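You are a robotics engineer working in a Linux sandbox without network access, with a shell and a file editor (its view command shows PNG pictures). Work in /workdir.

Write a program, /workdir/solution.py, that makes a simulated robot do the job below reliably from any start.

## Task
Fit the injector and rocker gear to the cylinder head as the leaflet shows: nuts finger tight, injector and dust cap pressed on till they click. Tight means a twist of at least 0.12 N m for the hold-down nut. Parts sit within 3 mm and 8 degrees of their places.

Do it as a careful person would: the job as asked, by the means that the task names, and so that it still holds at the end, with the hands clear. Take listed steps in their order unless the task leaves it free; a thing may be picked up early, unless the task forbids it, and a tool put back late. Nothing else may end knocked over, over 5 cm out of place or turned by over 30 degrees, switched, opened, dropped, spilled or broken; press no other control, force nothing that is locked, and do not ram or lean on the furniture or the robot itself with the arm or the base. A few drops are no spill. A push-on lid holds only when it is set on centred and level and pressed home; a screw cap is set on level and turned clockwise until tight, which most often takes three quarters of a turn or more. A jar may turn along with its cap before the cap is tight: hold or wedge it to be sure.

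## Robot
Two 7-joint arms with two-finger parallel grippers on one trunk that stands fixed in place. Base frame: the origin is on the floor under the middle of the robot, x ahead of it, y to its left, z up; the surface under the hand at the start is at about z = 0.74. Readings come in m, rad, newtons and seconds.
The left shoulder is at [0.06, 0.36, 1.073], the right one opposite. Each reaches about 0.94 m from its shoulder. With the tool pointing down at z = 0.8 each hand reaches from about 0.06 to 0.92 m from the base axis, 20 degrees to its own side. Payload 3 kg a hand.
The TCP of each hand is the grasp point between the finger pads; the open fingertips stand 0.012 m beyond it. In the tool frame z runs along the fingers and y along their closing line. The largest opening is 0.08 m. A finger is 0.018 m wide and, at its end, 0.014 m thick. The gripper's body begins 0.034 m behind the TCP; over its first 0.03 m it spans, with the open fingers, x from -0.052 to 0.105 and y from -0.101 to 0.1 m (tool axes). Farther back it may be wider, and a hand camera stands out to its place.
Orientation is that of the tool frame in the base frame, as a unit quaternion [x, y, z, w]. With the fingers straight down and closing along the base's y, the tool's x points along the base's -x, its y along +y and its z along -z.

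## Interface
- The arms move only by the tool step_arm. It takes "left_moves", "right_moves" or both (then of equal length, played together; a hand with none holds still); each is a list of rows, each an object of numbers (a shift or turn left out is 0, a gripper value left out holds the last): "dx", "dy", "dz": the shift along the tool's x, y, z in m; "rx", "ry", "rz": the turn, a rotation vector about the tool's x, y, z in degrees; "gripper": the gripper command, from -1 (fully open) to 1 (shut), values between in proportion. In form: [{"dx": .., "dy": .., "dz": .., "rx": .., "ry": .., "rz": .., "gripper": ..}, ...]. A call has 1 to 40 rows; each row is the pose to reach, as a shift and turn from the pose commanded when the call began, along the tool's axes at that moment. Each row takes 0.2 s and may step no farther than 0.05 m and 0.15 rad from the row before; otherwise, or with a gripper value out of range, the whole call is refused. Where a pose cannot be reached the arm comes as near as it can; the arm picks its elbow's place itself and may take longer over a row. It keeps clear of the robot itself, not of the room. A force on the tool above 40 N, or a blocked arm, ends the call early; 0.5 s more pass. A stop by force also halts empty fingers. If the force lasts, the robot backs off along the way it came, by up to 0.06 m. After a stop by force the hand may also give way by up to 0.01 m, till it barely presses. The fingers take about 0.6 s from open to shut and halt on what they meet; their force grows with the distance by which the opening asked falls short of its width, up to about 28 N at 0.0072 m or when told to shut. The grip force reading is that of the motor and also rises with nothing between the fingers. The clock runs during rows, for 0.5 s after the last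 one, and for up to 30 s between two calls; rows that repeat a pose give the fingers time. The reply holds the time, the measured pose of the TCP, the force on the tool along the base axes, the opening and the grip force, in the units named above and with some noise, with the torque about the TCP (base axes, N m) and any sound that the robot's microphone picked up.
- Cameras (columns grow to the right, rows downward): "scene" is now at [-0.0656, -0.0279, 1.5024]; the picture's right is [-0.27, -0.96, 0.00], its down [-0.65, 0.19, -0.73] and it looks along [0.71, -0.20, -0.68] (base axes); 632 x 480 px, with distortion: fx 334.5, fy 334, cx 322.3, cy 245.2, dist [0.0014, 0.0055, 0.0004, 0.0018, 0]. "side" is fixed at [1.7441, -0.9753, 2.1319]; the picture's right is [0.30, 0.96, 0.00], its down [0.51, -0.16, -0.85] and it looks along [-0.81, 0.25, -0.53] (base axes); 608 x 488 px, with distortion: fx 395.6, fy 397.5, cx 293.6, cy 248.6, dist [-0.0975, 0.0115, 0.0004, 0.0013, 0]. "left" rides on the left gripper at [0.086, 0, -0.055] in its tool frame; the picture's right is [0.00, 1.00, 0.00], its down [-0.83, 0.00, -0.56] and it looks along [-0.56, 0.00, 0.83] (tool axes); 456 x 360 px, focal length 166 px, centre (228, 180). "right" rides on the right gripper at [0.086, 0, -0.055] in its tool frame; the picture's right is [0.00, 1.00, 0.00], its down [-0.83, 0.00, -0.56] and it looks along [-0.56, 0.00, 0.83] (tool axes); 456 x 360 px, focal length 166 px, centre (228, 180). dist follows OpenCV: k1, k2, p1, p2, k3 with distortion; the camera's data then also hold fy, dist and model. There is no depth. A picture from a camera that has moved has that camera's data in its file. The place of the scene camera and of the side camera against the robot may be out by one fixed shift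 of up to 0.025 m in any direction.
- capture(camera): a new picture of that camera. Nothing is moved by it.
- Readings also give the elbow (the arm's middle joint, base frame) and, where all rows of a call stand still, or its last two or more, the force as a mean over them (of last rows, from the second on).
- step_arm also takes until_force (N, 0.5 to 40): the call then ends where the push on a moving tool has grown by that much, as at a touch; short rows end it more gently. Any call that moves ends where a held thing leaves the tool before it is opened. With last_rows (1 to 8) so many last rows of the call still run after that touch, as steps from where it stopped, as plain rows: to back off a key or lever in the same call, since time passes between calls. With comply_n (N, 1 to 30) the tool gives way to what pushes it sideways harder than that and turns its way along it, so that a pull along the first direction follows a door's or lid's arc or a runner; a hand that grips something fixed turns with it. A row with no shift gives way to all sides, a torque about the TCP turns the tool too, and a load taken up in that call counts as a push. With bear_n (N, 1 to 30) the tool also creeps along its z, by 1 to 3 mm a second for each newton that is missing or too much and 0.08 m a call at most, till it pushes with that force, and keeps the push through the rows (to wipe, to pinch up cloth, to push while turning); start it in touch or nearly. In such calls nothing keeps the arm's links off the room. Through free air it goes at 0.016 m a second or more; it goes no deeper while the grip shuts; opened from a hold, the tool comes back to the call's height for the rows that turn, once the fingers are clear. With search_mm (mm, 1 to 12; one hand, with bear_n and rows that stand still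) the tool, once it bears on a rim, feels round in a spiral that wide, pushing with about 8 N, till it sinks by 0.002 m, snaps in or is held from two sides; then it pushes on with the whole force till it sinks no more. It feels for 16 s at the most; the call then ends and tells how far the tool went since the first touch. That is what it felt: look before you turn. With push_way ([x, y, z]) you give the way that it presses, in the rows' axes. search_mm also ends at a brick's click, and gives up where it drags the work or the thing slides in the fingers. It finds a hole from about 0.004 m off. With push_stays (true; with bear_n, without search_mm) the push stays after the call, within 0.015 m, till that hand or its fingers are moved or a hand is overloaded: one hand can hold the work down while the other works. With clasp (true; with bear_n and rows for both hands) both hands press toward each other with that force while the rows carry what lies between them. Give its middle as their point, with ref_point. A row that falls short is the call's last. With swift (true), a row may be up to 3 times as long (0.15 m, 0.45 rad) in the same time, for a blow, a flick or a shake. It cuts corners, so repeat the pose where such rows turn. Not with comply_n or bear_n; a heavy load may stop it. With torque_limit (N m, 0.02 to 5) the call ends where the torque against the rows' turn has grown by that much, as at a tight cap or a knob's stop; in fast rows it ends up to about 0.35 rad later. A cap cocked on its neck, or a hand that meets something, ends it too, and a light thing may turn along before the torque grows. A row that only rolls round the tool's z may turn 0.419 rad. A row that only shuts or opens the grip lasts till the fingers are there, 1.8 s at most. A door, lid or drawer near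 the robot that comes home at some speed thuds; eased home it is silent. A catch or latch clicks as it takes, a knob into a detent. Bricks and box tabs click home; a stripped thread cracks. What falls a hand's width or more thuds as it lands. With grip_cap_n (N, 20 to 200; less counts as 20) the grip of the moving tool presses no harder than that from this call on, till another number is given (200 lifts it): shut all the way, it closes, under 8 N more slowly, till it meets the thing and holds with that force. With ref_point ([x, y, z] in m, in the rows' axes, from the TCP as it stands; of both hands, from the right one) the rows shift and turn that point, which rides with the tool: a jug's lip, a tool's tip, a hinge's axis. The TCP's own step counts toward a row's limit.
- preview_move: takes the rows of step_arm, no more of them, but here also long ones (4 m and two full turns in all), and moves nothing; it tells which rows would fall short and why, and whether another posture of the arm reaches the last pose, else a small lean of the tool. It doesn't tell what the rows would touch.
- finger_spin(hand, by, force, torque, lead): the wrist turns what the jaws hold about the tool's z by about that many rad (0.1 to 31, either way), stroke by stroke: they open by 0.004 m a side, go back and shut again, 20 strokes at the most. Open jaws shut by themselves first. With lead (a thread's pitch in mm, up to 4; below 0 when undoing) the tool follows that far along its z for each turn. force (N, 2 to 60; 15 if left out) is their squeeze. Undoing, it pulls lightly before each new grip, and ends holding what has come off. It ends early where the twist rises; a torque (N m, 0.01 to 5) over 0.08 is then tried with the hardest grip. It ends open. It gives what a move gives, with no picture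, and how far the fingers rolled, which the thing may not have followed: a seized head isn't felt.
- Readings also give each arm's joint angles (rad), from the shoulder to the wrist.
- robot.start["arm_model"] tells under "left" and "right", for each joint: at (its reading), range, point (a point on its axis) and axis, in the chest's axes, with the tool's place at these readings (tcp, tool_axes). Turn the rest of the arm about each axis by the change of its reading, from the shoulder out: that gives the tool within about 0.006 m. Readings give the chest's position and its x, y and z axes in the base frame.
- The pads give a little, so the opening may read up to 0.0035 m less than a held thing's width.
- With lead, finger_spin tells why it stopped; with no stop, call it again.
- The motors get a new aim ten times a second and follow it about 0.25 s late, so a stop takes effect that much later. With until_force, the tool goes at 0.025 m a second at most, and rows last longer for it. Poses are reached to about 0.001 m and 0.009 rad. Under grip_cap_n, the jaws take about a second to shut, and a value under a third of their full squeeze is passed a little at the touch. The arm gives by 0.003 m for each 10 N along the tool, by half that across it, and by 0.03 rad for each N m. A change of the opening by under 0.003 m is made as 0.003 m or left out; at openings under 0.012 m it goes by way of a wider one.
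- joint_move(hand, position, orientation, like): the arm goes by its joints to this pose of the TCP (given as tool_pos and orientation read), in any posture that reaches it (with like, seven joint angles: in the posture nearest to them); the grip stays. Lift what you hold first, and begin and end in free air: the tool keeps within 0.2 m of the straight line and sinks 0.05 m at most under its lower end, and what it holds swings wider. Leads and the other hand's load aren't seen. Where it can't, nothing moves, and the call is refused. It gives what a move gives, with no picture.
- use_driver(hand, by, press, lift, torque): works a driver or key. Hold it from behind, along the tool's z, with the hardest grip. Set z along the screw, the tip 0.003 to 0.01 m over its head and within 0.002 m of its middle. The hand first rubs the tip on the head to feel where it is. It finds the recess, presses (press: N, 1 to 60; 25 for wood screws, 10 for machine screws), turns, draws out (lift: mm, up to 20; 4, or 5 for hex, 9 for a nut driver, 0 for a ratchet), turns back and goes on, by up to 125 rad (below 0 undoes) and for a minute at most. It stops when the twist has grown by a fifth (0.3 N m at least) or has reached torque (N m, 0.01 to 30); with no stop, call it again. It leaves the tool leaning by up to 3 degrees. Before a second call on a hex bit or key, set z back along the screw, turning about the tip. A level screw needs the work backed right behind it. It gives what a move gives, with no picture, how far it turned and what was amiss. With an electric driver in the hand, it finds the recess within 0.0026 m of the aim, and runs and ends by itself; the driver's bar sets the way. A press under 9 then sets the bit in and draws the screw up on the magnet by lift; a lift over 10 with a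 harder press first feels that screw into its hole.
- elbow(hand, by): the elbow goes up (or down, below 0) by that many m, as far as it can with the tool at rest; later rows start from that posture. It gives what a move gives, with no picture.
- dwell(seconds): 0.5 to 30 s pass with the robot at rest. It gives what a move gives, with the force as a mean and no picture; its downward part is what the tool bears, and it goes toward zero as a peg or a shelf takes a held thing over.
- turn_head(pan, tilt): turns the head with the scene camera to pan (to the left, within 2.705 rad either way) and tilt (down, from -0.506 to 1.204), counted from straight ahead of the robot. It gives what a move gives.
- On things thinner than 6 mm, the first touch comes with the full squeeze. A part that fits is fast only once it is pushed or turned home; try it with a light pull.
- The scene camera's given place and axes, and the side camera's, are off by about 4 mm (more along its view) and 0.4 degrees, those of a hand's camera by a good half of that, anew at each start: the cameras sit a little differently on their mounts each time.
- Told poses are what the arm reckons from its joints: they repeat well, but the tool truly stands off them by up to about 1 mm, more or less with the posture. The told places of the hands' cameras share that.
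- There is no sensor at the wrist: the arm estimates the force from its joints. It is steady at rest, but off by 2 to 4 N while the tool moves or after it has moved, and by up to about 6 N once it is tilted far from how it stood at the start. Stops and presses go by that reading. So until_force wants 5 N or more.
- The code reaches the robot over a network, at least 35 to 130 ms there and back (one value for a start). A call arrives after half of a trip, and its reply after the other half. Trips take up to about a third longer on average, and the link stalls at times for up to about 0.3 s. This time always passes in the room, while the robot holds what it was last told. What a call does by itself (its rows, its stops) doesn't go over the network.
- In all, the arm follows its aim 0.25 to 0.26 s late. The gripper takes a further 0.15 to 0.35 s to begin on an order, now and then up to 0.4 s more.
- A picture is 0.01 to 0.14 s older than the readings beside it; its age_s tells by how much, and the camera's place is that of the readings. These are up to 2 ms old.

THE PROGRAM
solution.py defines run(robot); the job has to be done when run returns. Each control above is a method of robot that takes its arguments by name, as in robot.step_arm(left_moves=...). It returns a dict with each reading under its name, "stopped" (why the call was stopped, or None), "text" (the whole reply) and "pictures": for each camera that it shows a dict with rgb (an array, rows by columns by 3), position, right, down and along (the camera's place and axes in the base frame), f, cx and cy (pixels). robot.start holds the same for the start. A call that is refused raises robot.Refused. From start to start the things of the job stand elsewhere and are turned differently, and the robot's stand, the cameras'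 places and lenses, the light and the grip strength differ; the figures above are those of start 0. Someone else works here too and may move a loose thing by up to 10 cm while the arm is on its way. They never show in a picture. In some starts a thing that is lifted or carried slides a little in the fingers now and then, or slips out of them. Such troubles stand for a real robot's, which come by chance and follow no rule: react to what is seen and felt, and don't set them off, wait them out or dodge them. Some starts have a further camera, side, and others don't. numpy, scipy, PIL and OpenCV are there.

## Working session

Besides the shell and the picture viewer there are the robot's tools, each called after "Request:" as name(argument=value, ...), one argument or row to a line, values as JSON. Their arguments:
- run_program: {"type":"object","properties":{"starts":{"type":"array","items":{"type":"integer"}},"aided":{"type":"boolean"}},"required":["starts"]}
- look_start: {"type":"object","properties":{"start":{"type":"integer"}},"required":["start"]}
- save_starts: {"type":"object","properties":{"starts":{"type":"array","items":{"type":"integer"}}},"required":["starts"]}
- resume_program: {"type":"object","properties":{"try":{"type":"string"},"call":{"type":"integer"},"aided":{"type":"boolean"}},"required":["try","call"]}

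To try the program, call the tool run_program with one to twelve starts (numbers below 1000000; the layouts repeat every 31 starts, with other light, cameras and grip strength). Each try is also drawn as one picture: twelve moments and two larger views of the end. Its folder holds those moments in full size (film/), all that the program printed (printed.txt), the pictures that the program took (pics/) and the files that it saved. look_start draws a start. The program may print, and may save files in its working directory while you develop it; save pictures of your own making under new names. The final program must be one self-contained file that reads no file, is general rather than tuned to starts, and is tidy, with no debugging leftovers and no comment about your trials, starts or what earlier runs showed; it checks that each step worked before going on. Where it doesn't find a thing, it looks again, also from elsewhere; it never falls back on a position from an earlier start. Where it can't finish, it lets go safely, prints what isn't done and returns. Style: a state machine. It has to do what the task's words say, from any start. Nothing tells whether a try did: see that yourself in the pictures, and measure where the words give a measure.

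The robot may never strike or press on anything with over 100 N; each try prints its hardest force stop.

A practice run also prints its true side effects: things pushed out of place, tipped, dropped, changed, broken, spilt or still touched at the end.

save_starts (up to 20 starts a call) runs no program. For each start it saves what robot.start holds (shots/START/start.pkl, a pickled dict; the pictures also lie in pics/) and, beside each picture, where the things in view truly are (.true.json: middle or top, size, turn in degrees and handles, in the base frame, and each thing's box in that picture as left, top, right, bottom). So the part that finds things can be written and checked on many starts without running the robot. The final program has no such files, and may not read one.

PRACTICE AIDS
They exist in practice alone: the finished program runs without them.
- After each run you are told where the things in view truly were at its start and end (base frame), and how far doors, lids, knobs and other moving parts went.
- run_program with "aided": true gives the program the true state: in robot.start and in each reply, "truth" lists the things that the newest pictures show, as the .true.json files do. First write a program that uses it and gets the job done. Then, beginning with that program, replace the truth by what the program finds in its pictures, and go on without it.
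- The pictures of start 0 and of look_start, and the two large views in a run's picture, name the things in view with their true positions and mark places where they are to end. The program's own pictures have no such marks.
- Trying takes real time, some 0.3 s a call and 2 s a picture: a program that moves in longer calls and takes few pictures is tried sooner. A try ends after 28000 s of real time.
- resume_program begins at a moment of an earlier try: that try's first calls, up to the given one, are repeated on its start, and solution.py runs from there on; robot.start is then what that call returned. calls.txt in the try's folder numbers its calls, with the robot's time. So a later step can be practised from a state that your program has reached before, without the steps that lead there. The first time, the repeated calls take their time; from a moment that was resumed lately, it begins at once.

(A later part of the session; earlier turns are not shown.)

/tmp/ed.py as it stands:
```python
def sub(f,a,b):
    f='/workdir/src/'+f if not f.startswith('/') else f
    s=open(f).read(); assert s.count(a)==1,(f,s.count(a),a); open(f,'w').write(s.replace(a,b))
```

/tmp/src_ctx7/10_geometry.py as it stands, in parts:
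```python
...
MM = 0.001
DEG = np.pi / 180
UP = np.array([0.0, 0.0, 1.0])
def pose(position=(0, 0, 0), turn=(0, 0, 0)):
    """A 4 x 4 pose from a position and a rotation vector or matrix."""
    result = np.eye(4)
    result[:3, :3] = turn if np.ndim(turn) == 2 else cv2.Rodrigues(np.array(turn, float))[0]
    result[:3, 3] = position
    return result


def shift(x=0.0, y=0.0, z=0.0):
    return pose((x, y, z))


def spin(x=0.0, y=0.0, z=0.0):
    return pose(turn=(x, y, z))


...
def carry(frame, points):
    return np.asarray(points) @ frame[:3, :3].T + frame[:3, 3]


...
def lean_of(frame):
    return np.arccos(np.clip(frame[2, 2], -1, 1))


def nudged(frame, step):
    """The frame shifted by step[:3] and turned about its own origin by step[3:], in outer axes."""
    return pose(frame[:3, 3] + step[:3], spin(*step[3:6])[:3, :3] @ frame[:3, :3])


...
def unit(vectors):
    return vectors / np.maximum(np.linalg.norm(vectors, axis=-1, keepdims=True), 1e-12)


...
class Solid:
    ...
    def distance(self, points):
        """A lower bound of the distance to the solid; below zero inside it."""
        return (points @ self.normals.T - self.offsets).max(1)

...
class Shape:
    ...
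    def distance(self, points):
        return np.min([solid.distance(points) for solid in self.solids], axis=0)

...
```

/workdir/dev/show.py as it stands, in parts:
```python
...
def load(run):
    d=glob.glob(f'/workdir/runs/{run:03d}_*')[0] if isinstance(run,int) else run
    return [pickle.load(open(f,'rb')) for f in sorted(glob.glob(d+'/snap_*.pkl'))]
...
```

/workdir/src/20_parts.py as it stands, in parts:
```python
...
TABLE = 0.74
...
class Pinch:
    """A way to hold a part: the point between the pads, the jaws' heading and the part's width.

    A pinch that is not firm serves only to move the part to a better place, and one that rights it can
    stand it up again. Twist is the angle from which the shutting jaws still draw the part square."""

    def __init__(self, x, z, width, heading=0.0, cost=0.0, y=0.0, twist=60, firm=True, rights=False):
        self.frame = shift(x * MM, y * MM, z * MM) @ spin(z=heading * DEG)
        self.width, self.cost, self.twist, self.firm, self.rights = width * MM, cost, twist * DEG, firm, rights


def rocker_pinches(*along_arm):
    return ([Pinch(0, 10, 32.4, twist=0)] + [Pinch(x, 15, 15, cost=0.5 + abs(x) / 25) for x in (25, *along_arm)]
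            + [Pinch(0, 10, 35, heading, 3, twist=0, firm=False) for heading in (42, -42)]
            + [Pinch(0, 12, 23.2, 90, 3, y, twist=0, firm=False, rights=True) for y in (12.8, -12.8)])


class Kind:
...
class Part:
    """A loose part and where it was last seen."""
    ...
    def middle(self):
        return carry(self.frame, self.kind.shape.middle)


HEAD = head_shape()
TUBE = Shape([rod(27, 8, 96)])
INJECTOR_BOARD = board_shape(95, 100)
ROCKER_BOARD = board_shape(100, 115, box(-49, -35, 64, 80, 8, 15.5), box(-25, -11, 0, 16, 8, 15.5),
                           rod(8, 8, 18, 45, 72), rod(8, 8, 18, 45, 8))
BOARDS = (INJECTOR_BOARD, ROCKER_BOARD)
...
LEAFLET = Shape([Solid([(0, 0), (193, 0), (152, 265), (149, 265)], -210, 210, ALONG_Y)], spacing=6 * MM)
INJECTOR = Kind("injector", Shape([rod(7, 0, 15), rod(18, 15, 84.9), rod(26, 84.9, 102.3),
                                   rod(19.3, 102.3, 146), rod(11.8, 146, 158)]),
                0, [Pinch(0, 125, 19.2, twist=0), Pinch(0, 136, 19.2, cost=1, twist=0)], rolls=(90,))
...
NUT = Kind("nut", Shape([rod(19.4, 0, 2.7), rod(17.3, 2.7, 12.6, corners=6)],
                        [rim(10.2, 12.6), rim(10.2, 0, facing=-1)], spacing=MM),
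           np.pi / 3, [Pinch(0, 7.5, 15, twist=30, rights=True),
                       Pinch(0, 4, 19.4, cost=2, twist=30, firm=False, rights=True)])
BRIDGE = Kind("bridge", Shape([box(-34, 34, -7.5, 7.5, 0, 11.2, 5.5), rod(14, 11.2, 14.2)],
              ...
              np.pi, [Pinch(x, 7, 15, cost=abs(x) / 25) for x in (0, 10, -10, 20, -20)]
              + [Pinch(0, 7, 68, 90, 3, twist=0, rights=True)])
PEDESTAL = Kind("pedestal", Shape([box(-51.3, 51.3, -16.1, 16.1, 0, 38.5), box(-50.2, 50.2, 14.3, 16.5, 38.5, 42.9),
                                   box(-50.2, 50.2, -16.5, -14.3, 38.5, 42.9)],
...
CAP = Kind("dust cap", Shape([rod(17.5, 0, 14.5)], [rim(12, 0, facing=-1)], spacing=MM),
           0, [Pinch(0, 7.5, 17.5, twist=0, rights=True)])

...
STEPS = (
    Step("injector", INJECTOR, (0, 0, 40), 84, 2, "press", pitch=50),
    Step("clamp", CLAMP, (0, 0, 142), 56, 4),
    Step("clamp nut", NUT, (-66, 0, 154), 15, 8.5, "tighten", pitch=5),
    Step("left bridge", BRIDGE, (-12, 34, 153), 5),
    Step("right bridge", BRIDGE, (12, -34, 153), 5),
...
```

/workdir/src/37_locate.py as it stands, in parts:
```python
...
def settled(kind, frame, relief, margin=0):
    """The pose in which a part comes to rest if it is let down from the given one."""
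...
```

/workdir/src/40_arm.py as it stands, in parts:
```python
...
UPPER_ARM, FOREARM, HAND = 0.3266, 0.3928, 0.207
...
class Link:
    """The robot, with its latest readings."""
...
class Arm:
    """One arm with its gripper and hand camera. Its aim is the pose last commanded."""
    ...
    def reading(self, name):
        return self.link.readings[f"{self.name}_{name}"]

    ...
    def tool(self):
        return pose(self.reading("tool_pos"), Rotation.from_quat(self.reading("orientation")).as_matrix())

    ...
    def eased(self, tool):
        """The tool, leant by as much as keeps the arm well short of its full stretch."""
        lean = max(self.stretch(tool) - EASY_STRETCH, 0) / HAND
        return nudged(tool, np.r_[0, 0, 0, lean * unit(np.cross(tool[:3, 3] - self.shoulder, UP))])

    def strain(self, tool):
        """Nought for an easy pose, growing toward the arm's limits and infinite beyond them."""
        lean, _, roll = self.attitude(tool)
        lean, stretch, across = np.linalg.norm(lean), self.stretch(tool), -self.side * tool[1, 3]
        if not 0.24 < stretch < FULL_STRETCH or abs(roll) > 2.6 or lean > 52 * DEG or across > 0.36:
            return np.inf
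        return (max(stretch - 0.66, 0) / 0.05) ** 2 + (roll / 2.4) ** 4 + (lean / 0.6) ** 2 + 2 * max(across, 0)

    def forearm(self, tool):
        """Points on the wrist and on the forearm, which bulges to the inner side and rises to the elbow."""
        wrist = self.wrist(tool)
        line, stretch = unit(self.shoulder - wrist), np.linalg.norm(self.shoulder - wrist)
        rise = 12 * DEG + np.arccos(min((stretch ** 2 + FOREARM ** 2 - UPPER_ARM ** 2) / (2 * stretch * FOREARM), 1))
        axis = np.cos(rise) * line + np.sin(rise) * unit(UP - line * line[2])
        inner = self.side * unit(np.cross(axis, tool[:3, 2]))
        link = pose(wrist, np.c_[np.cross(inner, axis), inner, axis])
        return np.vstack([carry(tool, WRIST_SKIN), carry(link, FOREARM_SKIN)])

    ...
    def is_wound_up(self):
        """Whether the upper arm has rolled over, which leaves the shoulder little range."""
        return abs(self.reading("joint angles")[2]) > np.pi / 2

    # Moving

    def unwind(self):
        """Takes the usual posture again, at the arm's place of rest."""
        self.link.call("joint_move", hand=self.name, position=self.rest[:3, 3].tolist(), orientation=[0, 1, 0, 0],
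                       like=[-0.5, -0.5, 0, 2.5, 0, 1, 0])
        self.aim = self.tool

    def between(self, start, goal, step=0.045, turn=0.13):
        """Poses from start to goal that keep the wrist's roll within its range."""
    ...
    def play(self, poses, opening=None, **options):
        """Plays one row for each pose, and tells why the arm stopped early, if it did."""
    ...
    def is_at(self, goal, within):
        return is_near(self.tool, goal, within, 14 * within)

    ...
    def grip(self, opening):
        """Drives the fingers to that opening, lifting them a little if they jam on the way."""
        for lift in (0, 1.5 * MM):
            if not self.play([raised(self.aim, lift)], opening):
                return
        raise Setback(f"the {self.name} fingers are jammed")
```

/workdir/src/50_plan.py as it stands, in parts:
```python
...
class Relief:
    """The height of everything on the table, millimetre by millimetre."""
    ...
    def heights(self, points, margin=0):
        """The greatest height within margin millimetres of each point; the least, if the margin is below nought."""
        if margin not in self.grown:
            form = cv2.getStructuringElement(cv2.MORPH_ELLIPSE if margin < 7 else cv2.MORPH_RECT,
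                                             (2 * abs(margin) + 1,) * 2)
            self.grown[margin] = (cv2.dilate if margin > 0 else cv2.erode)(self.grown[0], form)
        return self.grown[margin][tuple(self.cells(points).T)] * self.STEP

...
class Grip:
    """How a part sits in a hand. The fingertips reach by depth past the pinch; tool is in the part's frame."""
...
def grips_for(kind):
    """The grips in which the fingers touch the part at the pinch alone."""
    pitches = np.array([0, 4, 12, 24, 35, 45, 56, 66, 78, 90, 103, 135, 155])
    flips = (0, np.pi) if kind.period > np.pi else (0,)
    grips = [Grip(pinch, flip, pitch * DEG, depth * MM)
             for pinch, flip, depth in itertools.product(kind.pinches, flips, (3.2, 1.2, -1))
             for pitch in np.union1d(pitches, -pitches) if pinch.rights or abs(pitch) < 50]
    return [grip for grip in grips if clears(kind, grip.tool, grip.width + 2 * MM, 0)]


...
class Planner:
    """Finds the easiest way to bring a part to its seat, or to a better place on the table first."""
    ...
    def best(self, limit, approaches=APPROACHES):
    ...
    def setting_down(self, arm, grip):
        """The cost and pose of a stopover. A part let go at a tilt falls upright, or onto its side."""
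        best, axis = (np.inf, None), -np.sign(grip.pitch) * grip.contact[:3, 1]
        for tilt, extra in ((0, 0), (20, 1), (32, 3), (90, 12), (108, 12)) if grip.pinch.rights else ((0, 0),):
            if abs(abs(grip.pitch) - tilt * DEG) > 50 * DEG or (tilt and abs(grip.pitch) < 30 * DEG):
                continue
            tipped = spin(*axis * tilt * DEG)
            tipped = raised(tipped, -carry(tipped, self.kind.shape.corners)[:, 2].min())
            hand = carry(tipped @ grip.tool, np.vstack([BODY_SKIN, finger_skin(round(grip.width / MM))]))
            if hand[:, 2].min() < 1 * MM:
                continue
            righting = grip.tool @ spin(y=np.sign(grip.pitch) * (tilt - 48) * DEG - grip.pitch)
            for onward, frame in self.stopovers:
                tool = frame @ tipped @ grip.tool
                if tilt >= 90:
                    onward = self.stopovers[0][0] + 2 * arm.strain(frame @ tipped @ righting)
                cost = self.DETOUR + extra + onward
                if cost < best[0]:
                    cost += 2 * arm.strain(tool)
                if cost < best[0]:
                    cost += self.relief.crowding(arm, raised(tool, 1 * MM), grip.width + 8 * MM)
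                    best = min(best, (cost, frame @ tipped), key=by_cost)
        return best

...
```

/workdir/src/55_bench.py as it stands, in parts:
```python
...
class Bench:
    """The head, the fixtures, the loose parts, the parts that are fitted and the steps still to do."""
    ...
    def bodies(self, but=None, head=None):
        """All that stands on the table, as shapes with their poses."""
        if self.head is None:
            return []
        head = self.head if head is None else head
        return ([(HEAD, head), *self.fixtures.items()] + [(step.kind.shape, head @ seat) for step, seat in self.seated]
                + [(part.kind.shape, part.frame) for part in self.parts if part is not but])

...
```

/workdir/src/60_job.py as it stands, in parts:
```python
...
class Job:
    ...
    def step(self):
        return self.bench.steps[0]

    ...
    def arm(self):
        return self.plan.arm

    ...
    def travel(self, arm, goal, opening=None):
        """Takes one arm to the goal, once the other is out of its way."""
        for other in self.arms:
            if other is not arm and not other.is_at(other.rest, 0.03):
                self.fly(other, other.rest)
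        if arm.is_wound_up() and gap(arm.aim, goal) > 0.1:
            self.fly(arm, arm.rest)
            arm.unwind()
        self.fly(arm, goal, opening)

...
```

```bash
cd /workdir && cat > /tmp/e3.py <<'E'
exec(open('/tmp/ed.py').read())
sub('40_arm.py','''        return (max(stretch - 0.66, 0) / 0.05) ** 2 + (roll / 2.4) ** 4 + (lean / 0.6) ** 2 + 2 * max(across, 0)

    def forearm(self, tool):
        """Points on the wrist and on the forearm, which bulges to the inner side and rises to the elbow."""
        wrist = self.wrist(tool)
        line, stretch = unit(self.shoulder - wrist), np.linalg.norm(self.shoulder - wrist)
        rise = 12 * DEG + np.arccos(min((stretch ** 2 + FOREARM ** 2 - UPPER_ARM ** 2) / (2 * stretch * FOREARM), 1))
        axis = np.cos(rise) * line + np.sin(rise) * unit(UP - line * line[2])
        inner = self.side * unit(np.cross(axis, tool[:3, 2]))
        link = pose(wrist, np.c_[np.cross(inner, axis), inner, axis])
''','''        backward = self.backward_bend(tool) if stretch < 0.5 and lean > 10 * DEG else 0
        return ((max(stretch - 0.66, 0) / 0.05) ** 2 + (roll / 2.4) ** 4 + (lean / 0.6) ** 2 + (backward / 0.25) ** 2
                + 2 * max(across, 0))

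    def forearm_axis(self, tool):
        """The direction in which the forearm rises from the wrist to the elbow."""
        line, stretch = unit(self.shoulder - self.wrist(tool)), self.stretch(tool)
        rise = 12 * DEG + np.arccos(min((stretch ** 2 + FOREARM ** 2 - UPPER_ARM ** 2) / (2 * stretch * FOREARM), 1))
        return np.cos(rise) * line + np.sin(rise) * unit(UP - line * line[2])

    def backward_bend(self, tool):
        """How far the tool points up beyond the line of the forearm, where the wrist has little range."""
        return max(np.cross(tool[:3, 2], self.forearm_axis(tool)) @ self.lifting_axis(tool), 0)

    def lifting_axis(self, tool):
        """The level axis about which the arm swings up."""
        return unit(np.cross(tool[:3, 3] - self.shoulder, UP))

    def forearm(self, tool):
        """Points on the wrist and on the forearm, which bulges to the inner side."""
        axis = self.forearm_axis(tool)
        inner = self.side * unit(np.cross(axis, tool[:3, 2]))
        link = pose(self.wrist(tool), np.c_[np.cross(inner, axis), inner, axis])
''')
sub('40_arm.py','lean * unit(np.cross(tool[:3, 3] - self.shoulder, UP))])','lean * self.lifting_axis(tool)])')
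sub('40_arm.py','''        return abs(self.reading("joint angles")[2]) > np.pi / 2
''','''        return abs(self.reading("joint angles")[2]) > np.pi / 2

    def is_wrist_over(self):
        """Whether the wrist has turned over, so that the tool can no longer point down."""
        roll, bend = self.reading("joint angles")[4:6]
        return abs(roll) > np.pi / 2 and bend < 0
''')
sub('40_arm.py','''        """Takes the usual posture again, at the arm's place of rest."""
''','''        """Swings up from the table and takes the usual posture again, at the arm's place of rest."""
        swing_up = max(self.rest[2, 3] - self.aim[2, 3], 0) * np.r_[UP, 1.5 * self.lifting_axis(self.aim)]
        self.play(self.between(self.aim, nudged(self.aim, swing_up)))
''')
sub('60_job.py','''        for other in self.arms:
            if other is not arm and not other.is_at(other.rest, 0.03):
''','''        for other in self.arms:
            if other.is_wrist_over():
                other.unwind()
            if other is not arm and not other.is_at(other.rest, 0.03):
''')
# carrying a fallen part as it lies
sub('20_parts.py','''    A pinch that is not firm serves only to move the part to a better place, and one that rights it can
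    stand it up again. Twist is the angle from which the shutting jaws still draw the part square."""

    def __init__(self, x, z, width, heading=0.0, cost=0.0, y=0.0, twist=60, firm=True, rights=False):
        self.frame = shift(x * MM, y * MM, z * MM) @ spin(z=heading * DEG)
        self.width, self.cost, self.twist, self.firm, self.rights = width * MM, cost, twist * DEG, firm, rights
''','''    A pinch that is not firm serves only to move the part to a better place, and one that rights it can
    stand it up again. One with a roll takes a part that has fallen over by so much, and moves it as it lies.
    Twist is the angle from which the shutting jaws still draw the part square."""

    def __init__(self, x, z, width, heading=0.0, cost=0.0, y=0.0, twist=60, firm=True, rights=False, roll=0):
        self.frame = shift(x * MM, y * MM, z * MM) @ spin(x=-roll * DEG) @ spin(z=heading * DEG)
        self.width, self.twist, self.roll = width * MM, twist * DEG, roll * DEG
        self.cost, self.firm, self.rights = cost + 32 * bool(roll), firm and not roll, rights
''')
sub('20_parts.py','''rights=True) for y in (12.8, -12.8)])''','''rights=True) for y in (12.8, -12.8)]
            + [Pinch(0, 11.5, 23, y=roll / 15, twist=30, roll=roll) for roll in (90, -90)]
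            + [Pinch(x, 16, 15, roll=180) for x in (25, -25)])''')
sub('20_parts.py','''twist=30, firm=False, rights=True)])''','''twist=30, firm=False, rights=True), Pinch(0, 3, 19.4, roll=180)])''')
sub('20_parts.py','''              + [Pinch(0, 7, 68, 90, 3, twist=0, rights=True)])''','''              + [Pinch(0, 7, 68, 90, 3, twist=0, rights=True)]
              + [Pinch(x, 5.6, width, roll=roll) for x in (18, -18) for width, roll in ((11.2, 90), (15, 180))])''')
sub('20_parts.py','''[Pinch(0, 7.5, 17.5, twist=0, rights=True)])''','''[Pinch(0, 7.5, 17.5, twist=0, rights=True), Pinch(0, 7, 17.5, twist=0, roll=180)])''')
sub('50_plan.py','''    flips = (0, np.pi) if kind.period > np.pi else (0,)
    grips = [Grip(pinch, flip, pitch * DEG, depth * MM)
             for pinch, flip, depth in itertools.product(kind.pinches, flips, (3.2, 1.2, -1))
''','''    grips = [Grip(pinch, flip, pitch * DEG, depth * MM)
             for pinch, depth in itertools.product(kind.pinches, (3.2, 1.2, -1))
             for flip in ((0, np.pi) if kind.period > np.pi or pinch.roll else (0,))
''')
sub('50_plan.py','''            tipped = spin(*axis * tilt * DEG)
''','''            tipped = spin(*axis * tilt * DEG) @ spin(x=grip.pinch.roll)
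''')
E
python3 /tmp/e3.py; cat dev/t_plan.py; cat > dev/t_fall.py <<'E'
# usage: t_fall.py N seed : plans for parts dropped at random near where they lay or near the head
exec(open('/workdir/dev/data.py').read())
L=pickle.load(open('/workdir/dev/layouts.pkl','rb')); K={s.kind.name:s.kind for s in STEPS}; SH=dict(LEAFLET=LEAFLET,TUBE=TUBE,A=INJECTOR_BOARD,B=ROCKER_BOARD)
class R: pass
rng=np.random.default_rng(int(sys.argv[2]))
for it in range(int(sys.argv[1])):
    s=int(rng.integers(31)); r=R(); r.start=pickle.load(open(f'/workdir/shots/{s}/start.pkl','rb')); link=Link(r); arms=[Arm(link,n) for n in('left','right')]
    head,fx,P=L[s]; b=Bench(); b.head=head; b.fixtures={SH[n]:f for n,f in fx}; b.parts=[Part(K[n],f) for n,f in P]
    for a in arms:a.head=head
    k=int(rng.choice([0,2,3,4,6,7,8,10])); step=STEPS[k]
    for st in STEPS[:k]:
        c=[p for p in b.parts if p.kind is st.kind]; b.parts.remove(c[0]); b.seated.append((st,st.seat))
    c=[p for p in b.parts if p.kind is step.kind]
    if not c: continue
    part=c[0]; kind=part.kind; rel=Relief(b.bodies(part)); ground=Relief([x for x in b.bodies(part) if x[0] in (HEAD,*BOARDS)],guarded=False)
    for _ in range(200):
        roll=rng.choice([90,-90,180]) if kind is not INJECTOR else 90
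        if kind is NUT and roll!=180: roll=103
        xy=part.middle[:2]+rng.random()*(head[:2,3]-part.middle[:2])+rng.normal(0,0.02,2)
        f=shift(*xy,0.8)@spin(z=rng.random()*6.28)@spin(x=roll*DEG)@shift(*-kind.shape.middle)
        if rel.heights(carry(f,kind.skin),2).max()<TABLE+0.01: break
    else: continue
    f=settled(kind,f,ground); t=time.time(); part.frame=f
    pl=Planner(arms,part,step,rel).best(Planner.DEAREST); d=HEAD.solids[0].distance(np.array([[*(part.middle-head[:3,3])[:2],0.1]]))[0]
    print(s,kind.name,roll,f'rel {(part.middle-head[:3,3])[:2]*1000} d={d*1000:.0f}',(f"{pl.arm.name} cost {pl.cost:.0f} pitch {pl.grip.pitch/DEG:.0f} roll {pl.grip.pinch.roll/DEG:.0f} tolean {lean_of(pl.target)/DEG:.0f}" if pl else 'NONE'),f'{time.time()-t:.0f}s',flush=True)
E
(timeout 560 python3 dev/t_fall.py 60 1 > /tmp/f1.txt 2>&1 &); timeout 560 python3 dev/t_fall.py 60 2 > /tmp/f2.txt 2>&1; sleep 5; cat /tmp/f1.txt /tmp/f2.txt | sort -k2,3 | cut -c1-110
```

```text
exec(open('/workdir/dev/data.py').read())
L=pickle.load(open('/workdir/dev/layouts.pkl','rb')); K={s.kind.name:s.kind for s in STEPS}; SH=dict(LEAFLET=LEAFLET,TUBE=TUBE,A=INJECTOR_BOARD,B=ROCKER_BOARD)
class R: pass
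def desc(pl,pick_only=False):
    g=pl.grip; rel=min((inverse(t@g.tool)@pl.stance for t in pl.part.kind.turns),key=lambda f:np.linalg.norm(turn_of(f)))
    return f"{pl.arm.name[0]}{pl.cost:.0f}"+(f"p{g.pitch/DEG:.0f}" if g.pitch else '')+(f"x{g.contact[0,3]*1000:.0f}" if g.contact[0,3] not in (0,-0.035) else '')+(f"h{yaw_of(g.pinch.frame)/DEG:.0f}" if abs(yaw_of(g.pinch.frame))>0.01 else '')+(f"d{g.depth*1000:.0f}" if g.depth<0.003 else '')+('~%.0f'%(np.linalg.norm(turn_of(rel))/DEG) if np.linalg.norm(turn_of(rel))>0.01 else '')+('O' if pl.opening>0.079 else '')
for s in map(int,sys.argv[1:]):
    r=R(); r.start=pickle.load(open(f'/workdir/shots/{s}/start.pkl','rb')); link=Link(r); arms=[Arm(link,n) for n in('left','right')]
    head,fx,P=L[s]; fix=[(SH[n],f) for n,f in fx]; parts=[Part(K[n],f) for n,f in P]
    for a in arms:a.head=head
    seated=[];out=[];t=time.time()
    for st in STEPS:
        txt=''
        for hop in range(4):
            opts=[]
            for p in parts:
                if p.kind is st.kind:
                    rel=Relief([(HEAD,head)]+fix+seated+[(q.kind.shape,q.frame) for q in parts if q is not p])
                    pl=Planner(arms,p,st,rel).best(limit=min([o[0].cost for o in opts]+[45]))
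                    if pl: opts.append((pl,p))
            if not opts:
                c=[p for p in parts if p.kind is st.kind][0]; txt+=f'--{st.name}{(c.middle-head[:3,3])[:2]}'; parts.remove(c); break
            pl,p=min(opts,key=lambda o:o[0].cost); txt+=desc(pl)
            if pl.to_seat: parts.remove(p); break
            p.frame=pl.target; txt+='>'
            if lean_of(p.frame)>0.1:
                tl=lean_of(p.frame)/DEG; txt+=f'({tl:.0f})'; ax=-np.sign(pl.grip.pitch)*pl.grip.contact[:3,1]; up=p.frame@spin(*-ax*tl*DEG)
                p.frame=up@spin(*ax*(0 if tl<50 else 103 if p.kind is NUT else 90)*DEG); p.frame=raised(p.frame,TABLE-carry(p.frame,p.kind.shape.corners)[:,2].min())
        else: txt+='LOOP'; parts.remove(p)
        out.append(txt); seated.append((st.kind.shape,head@st.seat))
    print(s,' '.join(out),f'({time.time()-t:.0f}s)',flush=True)
12 bridge -90 rel [   3.03 -119.99] d=44 NONE 15s
17 bridge -90 rel [ -10.99 -166.82] d=91 right cost 39 pitch -12 roll 90 tolean 90 7s
19 bridge -90 rel [  37.21 -307.77] d=232 right cost 19 pitch -56 roll 0 tolean 32 5s
20 bridge -90 rel [ -84.2  -233.05] d=157 right cost 38 pitch 0 roll 90 tolean 90 7s
25 bridge -90 rel [  62.32 -139.47] d=63 right cost 28 pitch -103 roll 0 tolean 108 6s
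27 bridge -90 rel [ 135.29 -161.09] d=94 right cost 42 pitch -12 roll 90 tolean 90 8s
28 bridge -90 rel [  57.82 -215.1 ] d=139 right cost 29 pitch 103 roll 0 tolean 108 5s
4 bridge -90 rel [  22.81 -188.47] d=112 right cost 39 pitch 0 roll 90 tolean 90 7s
17 bridge 180 rel [   1.52 -131.35] d=55 right cost 49 pitch -24 roll 180 tolean 180 19s
20 bridge 180 rel [-147.6   -74.16] d=59 right cost 38 pitch 0 roll 180 tolean 180 5s
25 bridge 180 rel [  88.06 -147.96] d=72 right cost 46 pitch -12 roll 180 tolean 180 14s
25 bridge 180 rel [ -83.06 -158.66] d=83 right cost 36 pitch 155 roll 0 tolean 108 6s
26 bridge 180 rel [149.12 -66.78] d=40 right cost 43 pitch -24 roll 180 tolean 180 8s
6 bridge 180 rel [  59.77 -145.92] d=70 right cost 40 pitch 0 roll 180 tolean 180 6s
6 bridge 180 rel [ -88.16 -409.82] d=334 right cost 32 pitch 155 roll 0 tolean 108 3s
2 bridge 90 rel [  -3.91 -113.83] d=38 NONE 15s
24 bridge 90 rel [ 127.65 -186.95] d=115 right cost 29 pitch -103 roll 0 tolean 108 4s
25 bridge 90 rel [  89.38 -135.68] d=60 right cost 42 pitch 0 roll 90 tolean 90 10s
27 bridge 90 rel [-133.11  -31.85] d=43 right cost 48 pitch 35 roll 90 tolean 90 16s
28 bridge 90 rel [ 122.18 -209.06] d=136 right cost 19 pitch 78 roll 0 tolean 32 5s
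3 bridge 90 rel [-147.65  -86.87] d=63 right cost 19 pitch 78 roll 0 tolean 32 5s
30 bridge 90 rel [-123.97 -127.39] d=68 right cost 38 pitch 0 roll 90 tolean 90 7s
4 bridge 90 rel [  -8.22 -145.67] d=70 right cost 28 pitch -103 roll 0 tolean 108 5s
5 bridge 90 rel [-158.88    1.98] d=69 right cost 41 pitch 0 roll 90 tolean 90 9s
0 dust cap 180 rel [-38.1  214.91] d=139 left cost 28 pitch 155 roll 0 tolean 108 2s
1 dust cap 180 rel [-64.55 334.86] d=259 left cost 28 pitch 155 roll 0 tolean 108 2s
12 dust cap -90 rel [-162.58   98.71] d=81 right cost 19 pitch 78 roll 0 tolean 32 5s
13 dust cap 180 rel [146.7  115.36] d=61 NONE 13s
13 dust cap 180 rel [170.51 110.09] d=76 NONE 12s
14 dust cap 90 rel [ 18.89 129.99] d=54 NONE 6s
17 dust cap 90 rel [ 27.37 225.9 ] d=150 left cost 18 pitch 66 roll 0 tolean 32 4s
18 dust cap 180 rel [-113.93   83.17] d=31 left cost 32 pitch 155 roll 0 tolean 108 3s
18 dust cap 180 rel [-140.55   62.61] d=51 left cost 28 pitch 155 roll 0 tolean 108 2s
18 dust cap 90 rel [-158.65   69.2 ] d=70 left cost 14 pitch 66 roll 0 tolean 20 4s
20 dust cap 90 rel [-71.78 195.32] d=119 right cost 15 pitch 78 roll 0 tolean 32 5s
22 dust cap 180 rel [-128.36   96.99] d=50 left cost 28 pitch 155 roll 0 tolean 108 2s
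23 dust cap 180 rel [-69.21 196.83] d=121 left cost 28 pitch 155 roll 0 tolean 108 2s
26 dust cap -90 rel [122.93  77.22] d=18 NONE 6s
29 dust cap -90 rel [38.52 97.49] d=21 NONE 7s
4 dust cap 180 rel [-46.42 117.82] d=42 left cost 29 pitch 155 roll 0 tolean 108 2s
5 dust cap 180 rel [ 25.   184.15] d=108 left cost 28 pitch 155 roll 0 tolean 108 2s
8 dust cap 90 rel [-31.32 196.59] d=121 left cost 14 pitch 66 roll 0 tolean 20 4s
9 dust cap 180 rel [ 45.21 107.52] d=32 left cost 31 pitch 155 roll 0 tolean 108 3s
1 injector 90 rel [ 15.07 195.54] d=120 right cost 22 pitch -45 roll 0 tolean 0 1s
11 injector 90 rel [-34.39 197.59] d=122 NONE 1s
16 injector 90 rel [ 67.06 140.48] d=64 right cost 22 pitch -45 roll 0 tolean 0 1s
17 injector 90 rel [ 59.75 226.01] d=150 NONE 0s
20 injector 90 rel [ 24.06 207.58] d=132 NONE 1s
22 injector 90 rel [ 47.79 200.48] d=124 NONE 1s
23 injector 90 rel [ 32.11 251.64] d=176 NONE 1s
24 injector 90 rel [-35.06 247.83] d=172 NONE 1s
25 injector 90 rel [ 84.74 300.93] d=225 NONE 1s
27 injector 90 rel [ 22.51 261.79] d=186 NONE 1s
28 injector 90 rel [-26.   150.83] d=75 NONE 0s
29 injector 90 rel [ 74.55 144.16] d=68 NONE 1s
3 injector 90 rel [ 11.57 276.86] d=201 NONE 1s
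30 injector 90 rel [ 40.5  260.46] d=184 NONE 1s
9 injector 90 rel [ 18.38 157.94] d=82 NONE 1s
9 injector 90 rel [-14.26 170.1 ] d=94 NONE 1s
0 long rocker 180 rel [  33.26 -154.08] d=78 right cost 37 pitch 0 roll 180 tolean 180 5s
11 long rocker 180 rel [ 133.92 -126.46] d=62 right cost 36 pitch 155 roll 0 tolean 108 5s
13 long rocker 90 rel [  59.84 -121.2 ] d=45 right cost 17 pitch 66 roll 0 tolean 20 6s
14 long rocker -90 rel [126.33 -86.63] d=27 right cost 25 pitch 78 roll 0 tolean 32 5s
14 long rocker 90 rel [146.03 -84.79] d=42 right cost 30 pitch 103 roll 0 tolean 108 7s
15 long rocker -90 rel [  26.64 -129.12] d=53 right cost 18 pitch 66 roll 0 tolean 20 5s
17 long rocker -90 rel [-262.8  -237.78] d=244 right cost 17 pitch 66 roll 0 tolean 20 5s
18 long rocker 180 rel [-140.86   57.  ] d=51 right cost 33 pitch -135 roll 0 tolean 108 3s
2 long rocker 180 rel [-207.76 -197.91] d=177 right cost 32 pitch -135 roll 0 tolean 108 3s
20 long rocker -90 rel [  32.25 -131.56] d=56 right cost 17 pitch 66 roll 0 tolean 20 5s
20 long rocker 90 rel [  41.8  -161.22] d=85 right cost 17 pitch 66 roll 0 tolean 20 5s
23 long rocker 180 rel [154.68 -90.55] d=53 right cost 42 pitch -24 roll 180 tolean 180 7s
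23 long rocker 90 rel [183.72 -99.27] d=83 right cost 23 pitch 78 roll 0 tolean 32 6s
28 long rocker 90 rel [ -31.29 -190.4 ] d=114 right cost 18 pitch 66 roll 0 tolean 20 5s
3 long rocker -90 rel [  60.74 -144.08] d=68 right cost 26 pitch -103 roll 0 tolean 108 6s
30 long rocker -90 rel [-117.33  -17.46] d=27 left cost 21 pitch 66 roll 0 tolean 20 6s
4 long rocker 90 rel [  59.71 -142.4 ] d=66 right cost 26 pitch -103 roll 0 tolean 108 5s
5 long rocker -90 rel [  88.15 -273.62] d=198 right cost 18 pitch -66 roll 0 tolean 32 6s
8 long rocker -90 rel [-141.08   40.32] d=51 right cost 29 pitch -103 roll 0 tolean 108 5s
8 long rocker 180 rel [-169.55   -1.61] d=80 right cost 31 pitch -135 roll 0 tolean 108 3s
9 long rocker 90 rel [  29.5  -366.49] d=290 right cost 18 pitch -66 roll 0 tolean 32 8s
1 nut 103 rel [144.42  78.77] d=38 NONE 7s
13 nut 103 rel [-102.95   41.91] d=13 NONE 10s
14 nut 103 rel [-134.66  178.52] d=118 right cost 25 pitch 78 roll 0 tolean 32 5s
14 nut 103 rel [158.24  35.  ] d=48 NONE 8s
14 nut 103 rel [183.74  35.93] d=74 NONE 8s
17 nut 103 rel [-102.79   50.37] d=13 NONE 9s
19 nut 103 rel [-81.77 249.46] d=173 right cost 21 pitch 78 roll 0 tolean 32 4s
19 nut 103 rel [121.48 215.54] d=142 left cost 21 pitch 78 roll 0 tolean 32 4s
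2 nut 103 rel [ 98.27 242.99] d=167 left cost 31 pitch -135 roll 0 tolean 108 4s
22 nut 103 rel [-161.74  248.39] d=193 right cost 21 pitch 78 roll 0 tolean 32 4s
22 nut 103 rel [-52.49 135.3 ] d=59 left cost 20 pitch 78 roll 0 tolean 32 4s
22 nut 103 rel [-79.61 184.7 ] d=109 right cost 16 pitch -45 roll 0 tolean 20 4s
24 nut 103 rel [-144.16   34.39] d=54 left cost 37 pitch 135 roll 0 tolean 108 6s
27 nut 103 rel [-121.04   15.19] d=31 NONE 8s
28 nut 103 rel [ 20.46 179.59] d=104 left cost 34 pitch -135 roll 0 tolean 108 5s
29 nut 103 rel [ 69.82 149.99] d=74 NONE 9s
30 nut 103 rel [-75.92 158.85] d=83 left cost 21 pitch -56 roll 0 tolean 32 4s
4 nut 103 rel [-17.1  242.61] d=167 right cost 21 pitch 78 roll 0 tolean 32 3s
6 nut 103 rel [-83.57 164.61] d=89 left cost 28 pitch -103 roll 0 tolean 108 5s
12 nut 180 rel [-116.15   44.23] d=26 left cost 32 pitch -135 roll 0 tolean 108 3s
15 nut 180 rel [ 10.5 113.9] d=38 left cost 40 pitch -12 roll 180 tolean 180 5s
16 nut 180 rel [-216.09  132.99] d=145 right cost 31 pitch 155 roll 0 tolean 108 2s
2 nut 180 rel [-57.75 120.61] d=45 left cost 33 pitch 155 roll 0 tolean 108 2s
23 nut 180 rel [ 69.58 211.61] d=136 left cost 32 pitch -135 roll 0 tolean 108 2s
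27 nut 180 rel [  5.53 138.31] d=62 left cost 30 pitch 155 roll 0 tolean 108 2s
27 nut 180 rel [-107.46  -11.9 ] d=17 right cost 37 pitch -135 roll 0 tolean 108 6s
28 nut 180 rel [ -5.43 237.27] d=161 left cost 30 pitch 155 roll 0 tolean 108 2s
4 nut 180 rel [107.18 219.93] d=144 left cost 32 pitch 155 roll 0 tolean 108 2s
5 nut 180 rel [-147.59    7.75] d=58 left cost 31 pitch 155 roll 0 tolean 108 2s
11 short rocker -90 rel [  72.15 -219.84] d=144 right cost 17 pitch 66 roll 0 tolean 20 6s
12 short rocker 180 rel [ -82.88 -154.2 ] d=79 right cost 34 pitch 155 roll 0 tolean 108 5s
19 short rocker -90 rel [ -68.61 -411.65] d=336 right cost 17 pitch 66 roll 0 tolean 20 4s
2 short rocker 90 rel [  40.7  -166.87] d=91 right cost 29 pitch -103 roll 0 tolean 108 7s
22 short rocker 180 rel [-135.08  -54.09] d=45 left cost 31 pitch -135 roll 0 tolean 108 3s
24 short rocker 180 rel [-145.16 -189.97] d=133 right cost 31 pitch -135 roll 0 tolean 108 3s
26 short rocker 180 rel [-143.33  -22.51] d=53 left cost 31 pitch -135 roll 0 tolean 108 3s
28 short rocker -90 rel [-114.63  -35.75] d=25 left cost 21 pitch -66 roll 0 tolean 32 5s
29 short rocker 90 rel [  86.26 -116.02] d=40 right cost 19 pitch 78 roll 0 tolean 32 5s
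3 short rocker 90 rel [ -42.57 -249.51] d=174 right cost 18 pitch 66 roll 0 tolean 20 6s
9 short rocker 90 rel [  70.19 -199.06] d=123 right cost 17 pitch 66 roll 0 tolean 20 7s
```

```bash
cd /workdir && wc -l src/*.py && cat build.sh && cat dev/wrap.py
```

```text
    10 src/00_head.py
   259 src/10_geometry.py
   162 src/20_parts.py
   205 src/30_vision.py
   109 src/35_atlas.py
   157 src/37_locate.py
   229 src/40_arm.py
   273 src/50_plan.py
    95 src/55_bench.py
    83 src/57_rake.py
   466 src/60_job.py
  2048 total
#!/bin/bash
# usage: build.sh [dev files...]  -> solution.py
cd /workdir; cat src/*.py "$@" > solution.py; python3 -c "import ast;ast.parse(open('solution.py').read())" && wc -l solution.py


# ======================= dev wrapper (not part of the final program)
import resource, pickle, time, sys, os, traceback
np.set_printoptions(precision=1, suppress=True, linewidth=200)
LOG = open('log.txt', 'w'); ALL = open('all.txt', 'w'); NCALL = [0]; NPIC = [0]; JOB = [None]; TRUTH = []; STATE = ['']; FITS = []
def log(*a):
    print(*a, file=LOG, flush=True); print(*a, file=ALL, flush=True)
def p6(f): return f"{np.round(f[:3,3]*1000,1)}{np.round(turn_of(f)/DEG,1)}"
_call = Link.call
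def call(self, control, **kw):
    try: r = _call(self, control, **kw)
    except Setback as e:
        log('  REFUSED', control, e); raise
    NCALL[0] += 1
    if control == 'capture':
        d = dict(self.readings); d['cam'] = kw['camera']; d['tag'] = STATE[0]; d.pop('arm_model', None)
        d['pictures'] = {kw['camera']: r['pictures'][kw['camera']]}
        d['step'] = JOB[0].step.name if JOB[0].bench.steps else ''
        pickle.dump(d, open(f'snap_{NPIC[0]:03d}.pkl', 'wb')); NPIC[0] += 1
        TRUTH[:] = r.get('truth', [])
        return r
    lines = [l for l in r['text'].split('\n') if not l.startswith(('time', 'left', 'right', 'chest', 'head pan', 'truth', 'stops so far'))]
    if control == 'dwell':
        if lines: log('  dwell', lines)
        return r
    if control == 'elbow':
        print(f"    #{NCALL[0]} elbow {kw['hand']} sw={JOB[0].arms[kw['hand']=='right'].swivel()/DEG:.0f}", file=ALL); return r
    h = kw.get('hand') or ('left' if 'left_moves' in kw else 'right')
    opt = {k: v for k, v in kw.items() if not k.endswith('_moves') and k not in ('hand', 'push_way', 'lead', 'force')}
    rows = kw.get(h + '_moves', []); last = rows[-1] if rows else {}
    txt = ' | '.join(lines).replace("the force on the tool changed by as much as was asked; the commanded pose now lies on the row's line, as far along as the tool got", 'touch')
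    if opt or r['stopped'] or lines or len(rows) == 1 and 'gripper' in rows[0]:
        extra = f'h={JOB[0].height()*1000:.1f}' if JOB[0].held is not None and STATE[0] in ('insert', 'press', 'tighten', 'release') else ''
        log(f"  #{NCALL[0]} t={r['time']:.0f} {control[:6]} {h[0]} n={len(rows)} {opt or ''} pos={np.array(r[h+'_tool_pos'])*1000} F={r[h+'_wrist_force']} w={r[h+'_width']*1000:.1f} g={r[h+'_grasp_force']} {extra} {txt[:400]}")
    else:
        print(f"    #{NCALL[0]} t={r['time']:.1f} {h[0]} n={len(rows)} last={[round(last.get(k,0)*(1000 if k[0]=='d' else 1),1) for k in ('dx','dy','dz','rx','ry','rz','gripper')]} pos={np.array(r[h+'_tool_pos'])*1000} F={r[h+'_wrist_force']} w={r[h+'_width']*1000:.1f} q={r[h+'_joint angles']}", file=ALL, flush=True)
    return r
Link.call = call
_look = Arm.look
def look(self):
    v = _look(self); v.number = NPIC[0] - 1; return v
Arm.look = look
TNAME = {'injector': 'new injector', 'clamp': 'injector clamp', 'nut': 'hold-down nut', 'bridge': 'valve bridge', 'pedestal': 'rocker pedestal', 'long rocker': 'long rocker arm', 'short rocker': 'short rocker arm', 'dust cap': 'dust cap'}
def vs_truth(kind, frame):
    c = carry(frame, kind.shape.middle); T = [t for t in TRUTH if t['name'] == TNAME[kind.name]]
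    if not T: return ''
    t = min(T, key=lambda t: np.linalg.norm(c - t['centre']))
    return f"err {(c - t['centre'])*1000} true tilt {t['tilt']} yaw {t['yaw']}"
def report(tag, kind, fit):
    nums = [getattr(v, 'number', -1) for v in fit.views]
    log(f"  {tag} {kind.name if kind else 'head'} v{nums[:4]} sup {fit.support:.2f} moved {p6(fit.motion)} at {fit.frame[:3,3]*1000} lean {lean_of(fit.frame)/DEG:.0f} {vs_truth(kind, fit.frame) if kind else ''}")
    FITS.append((kind.name if kind else 'head', nums, fit.frame, [(v.tool.copy(), v.mount.copy()) for v in fit.views]))
_fit = Fit.__init__
def fit_init(self, shape, frame, views, *a, **k):
    _fit(self, shape, frame, views, *a, **k)
    caller = sys._getframe(1).f_code.co_name
    if caller in ('see_head',): report(caller, next((s.kind for s in STEPS if s.kind.shape is shape), None), self)
Fit.__init__ = fit_init
_rec, _fol = Scene.recognise, Scene.follow
def rec(self, kinds):
    kind, fit = _rec(self, kinds)
    if kind: report('recognise', kind, fit)
    else: log('  recognise nothing at', self.point * 1000)
    return kind, fit
def fol(self, part):
    fit = _fol(self, part); report(f'follow d={gap(fit.frame, part.frame)*1000:.1f}', part.kind, fit); return fit
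Scene.recognise, Scene.follow = rec, fol
_sh = Job.see_held
def sh(self, view):
    old = self.held; _sh(self, view); d = inverse(old) @ self.held
    log(f"  see_held {self.part.kind.name} v[{view.number}] sup {self.seen.support:.2f} {'SLID' if self.seen.spread[2] > 0.001 else ''} change {p6(d)} {vs_truth(self.part.kind, self.seen.frame)}")
    FITS.append((self.part.kind.name, [view.number], self.seen.frame, [(view.tool.copy(), view.mount.copy())]))
Job.see_held = sh
def traced(name, f):
    def g(self, *a):
        STATE[0] = name; JOB[0] = self; pl = self.plan
        log(f"== {name} [{self.step.name if self.bench.steps else ''}] #{NCALL[0]} t={self.link.readings['time']:.0f} cpu={time.process_time():.0f} mb={resource.getrusage(0).ru_maxrss//1024} pic {NPIC[0]}" + (f" plan {pl.arm.name} cost {pl.cost:.1f} pitch {pl.grip.pitch/DEG:.0f} x {pl.grip.contact[0,3]*1000:.0f} depth {pl.grip.depth*1000} open {pl.opening*1000:.0f} seat {pl.to_seat} lean {lean_of(pl.pick@DOWN)/DEG:.0f}" if name == 'inspect' else '') + (f" held {p6(self.held)}" if name in ('insert',) else ''))
        try:
            r = f(self, *a)
            if name == 'calibrate': log('  clarity', [round(a.clarity, 2) for a in self.arms])
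            if name == 'check': report('check', self.part.kind, self.seen)
            return r
        except Exception as e:
            log('  EXC', repr(e) if isinstance(e, Setback) else traceback.format_exc()); raise
        finally:
            pickle.dump(FITS, open('fits.pkl', 'wb'))
            pickle.dump(dict(head=[a.head for a in self.arms], mount=[a.mount for a in self.arms], off=[a.camera_offsets for a in self.arms],
                fixtures=[(k, self.bench.fixtures[s]) for k, s in dict(LEAFLET=LEAFLET, TUBE=TUBE, A=INJECTOR_BOARD, B=ROCKER_BOARD).items() if s in self.bench.fixtures],
                parts=[(p.kind.name, p.frame) for p in self.bench.parts], seated=[(s.name, f) for s, f in self.bench.seated]), open(f'state_{NCALL[0]:04d}.pkl', 'wb'))
    return g
for n in 'survey calibrate find_parts choose inspect pick set_down align insert press tighten release check recover finish give_up push_out find_again'.split():
    if hasattr(Job, n): setattr(Job, n, traced(n, getattr(Job, n)))
```

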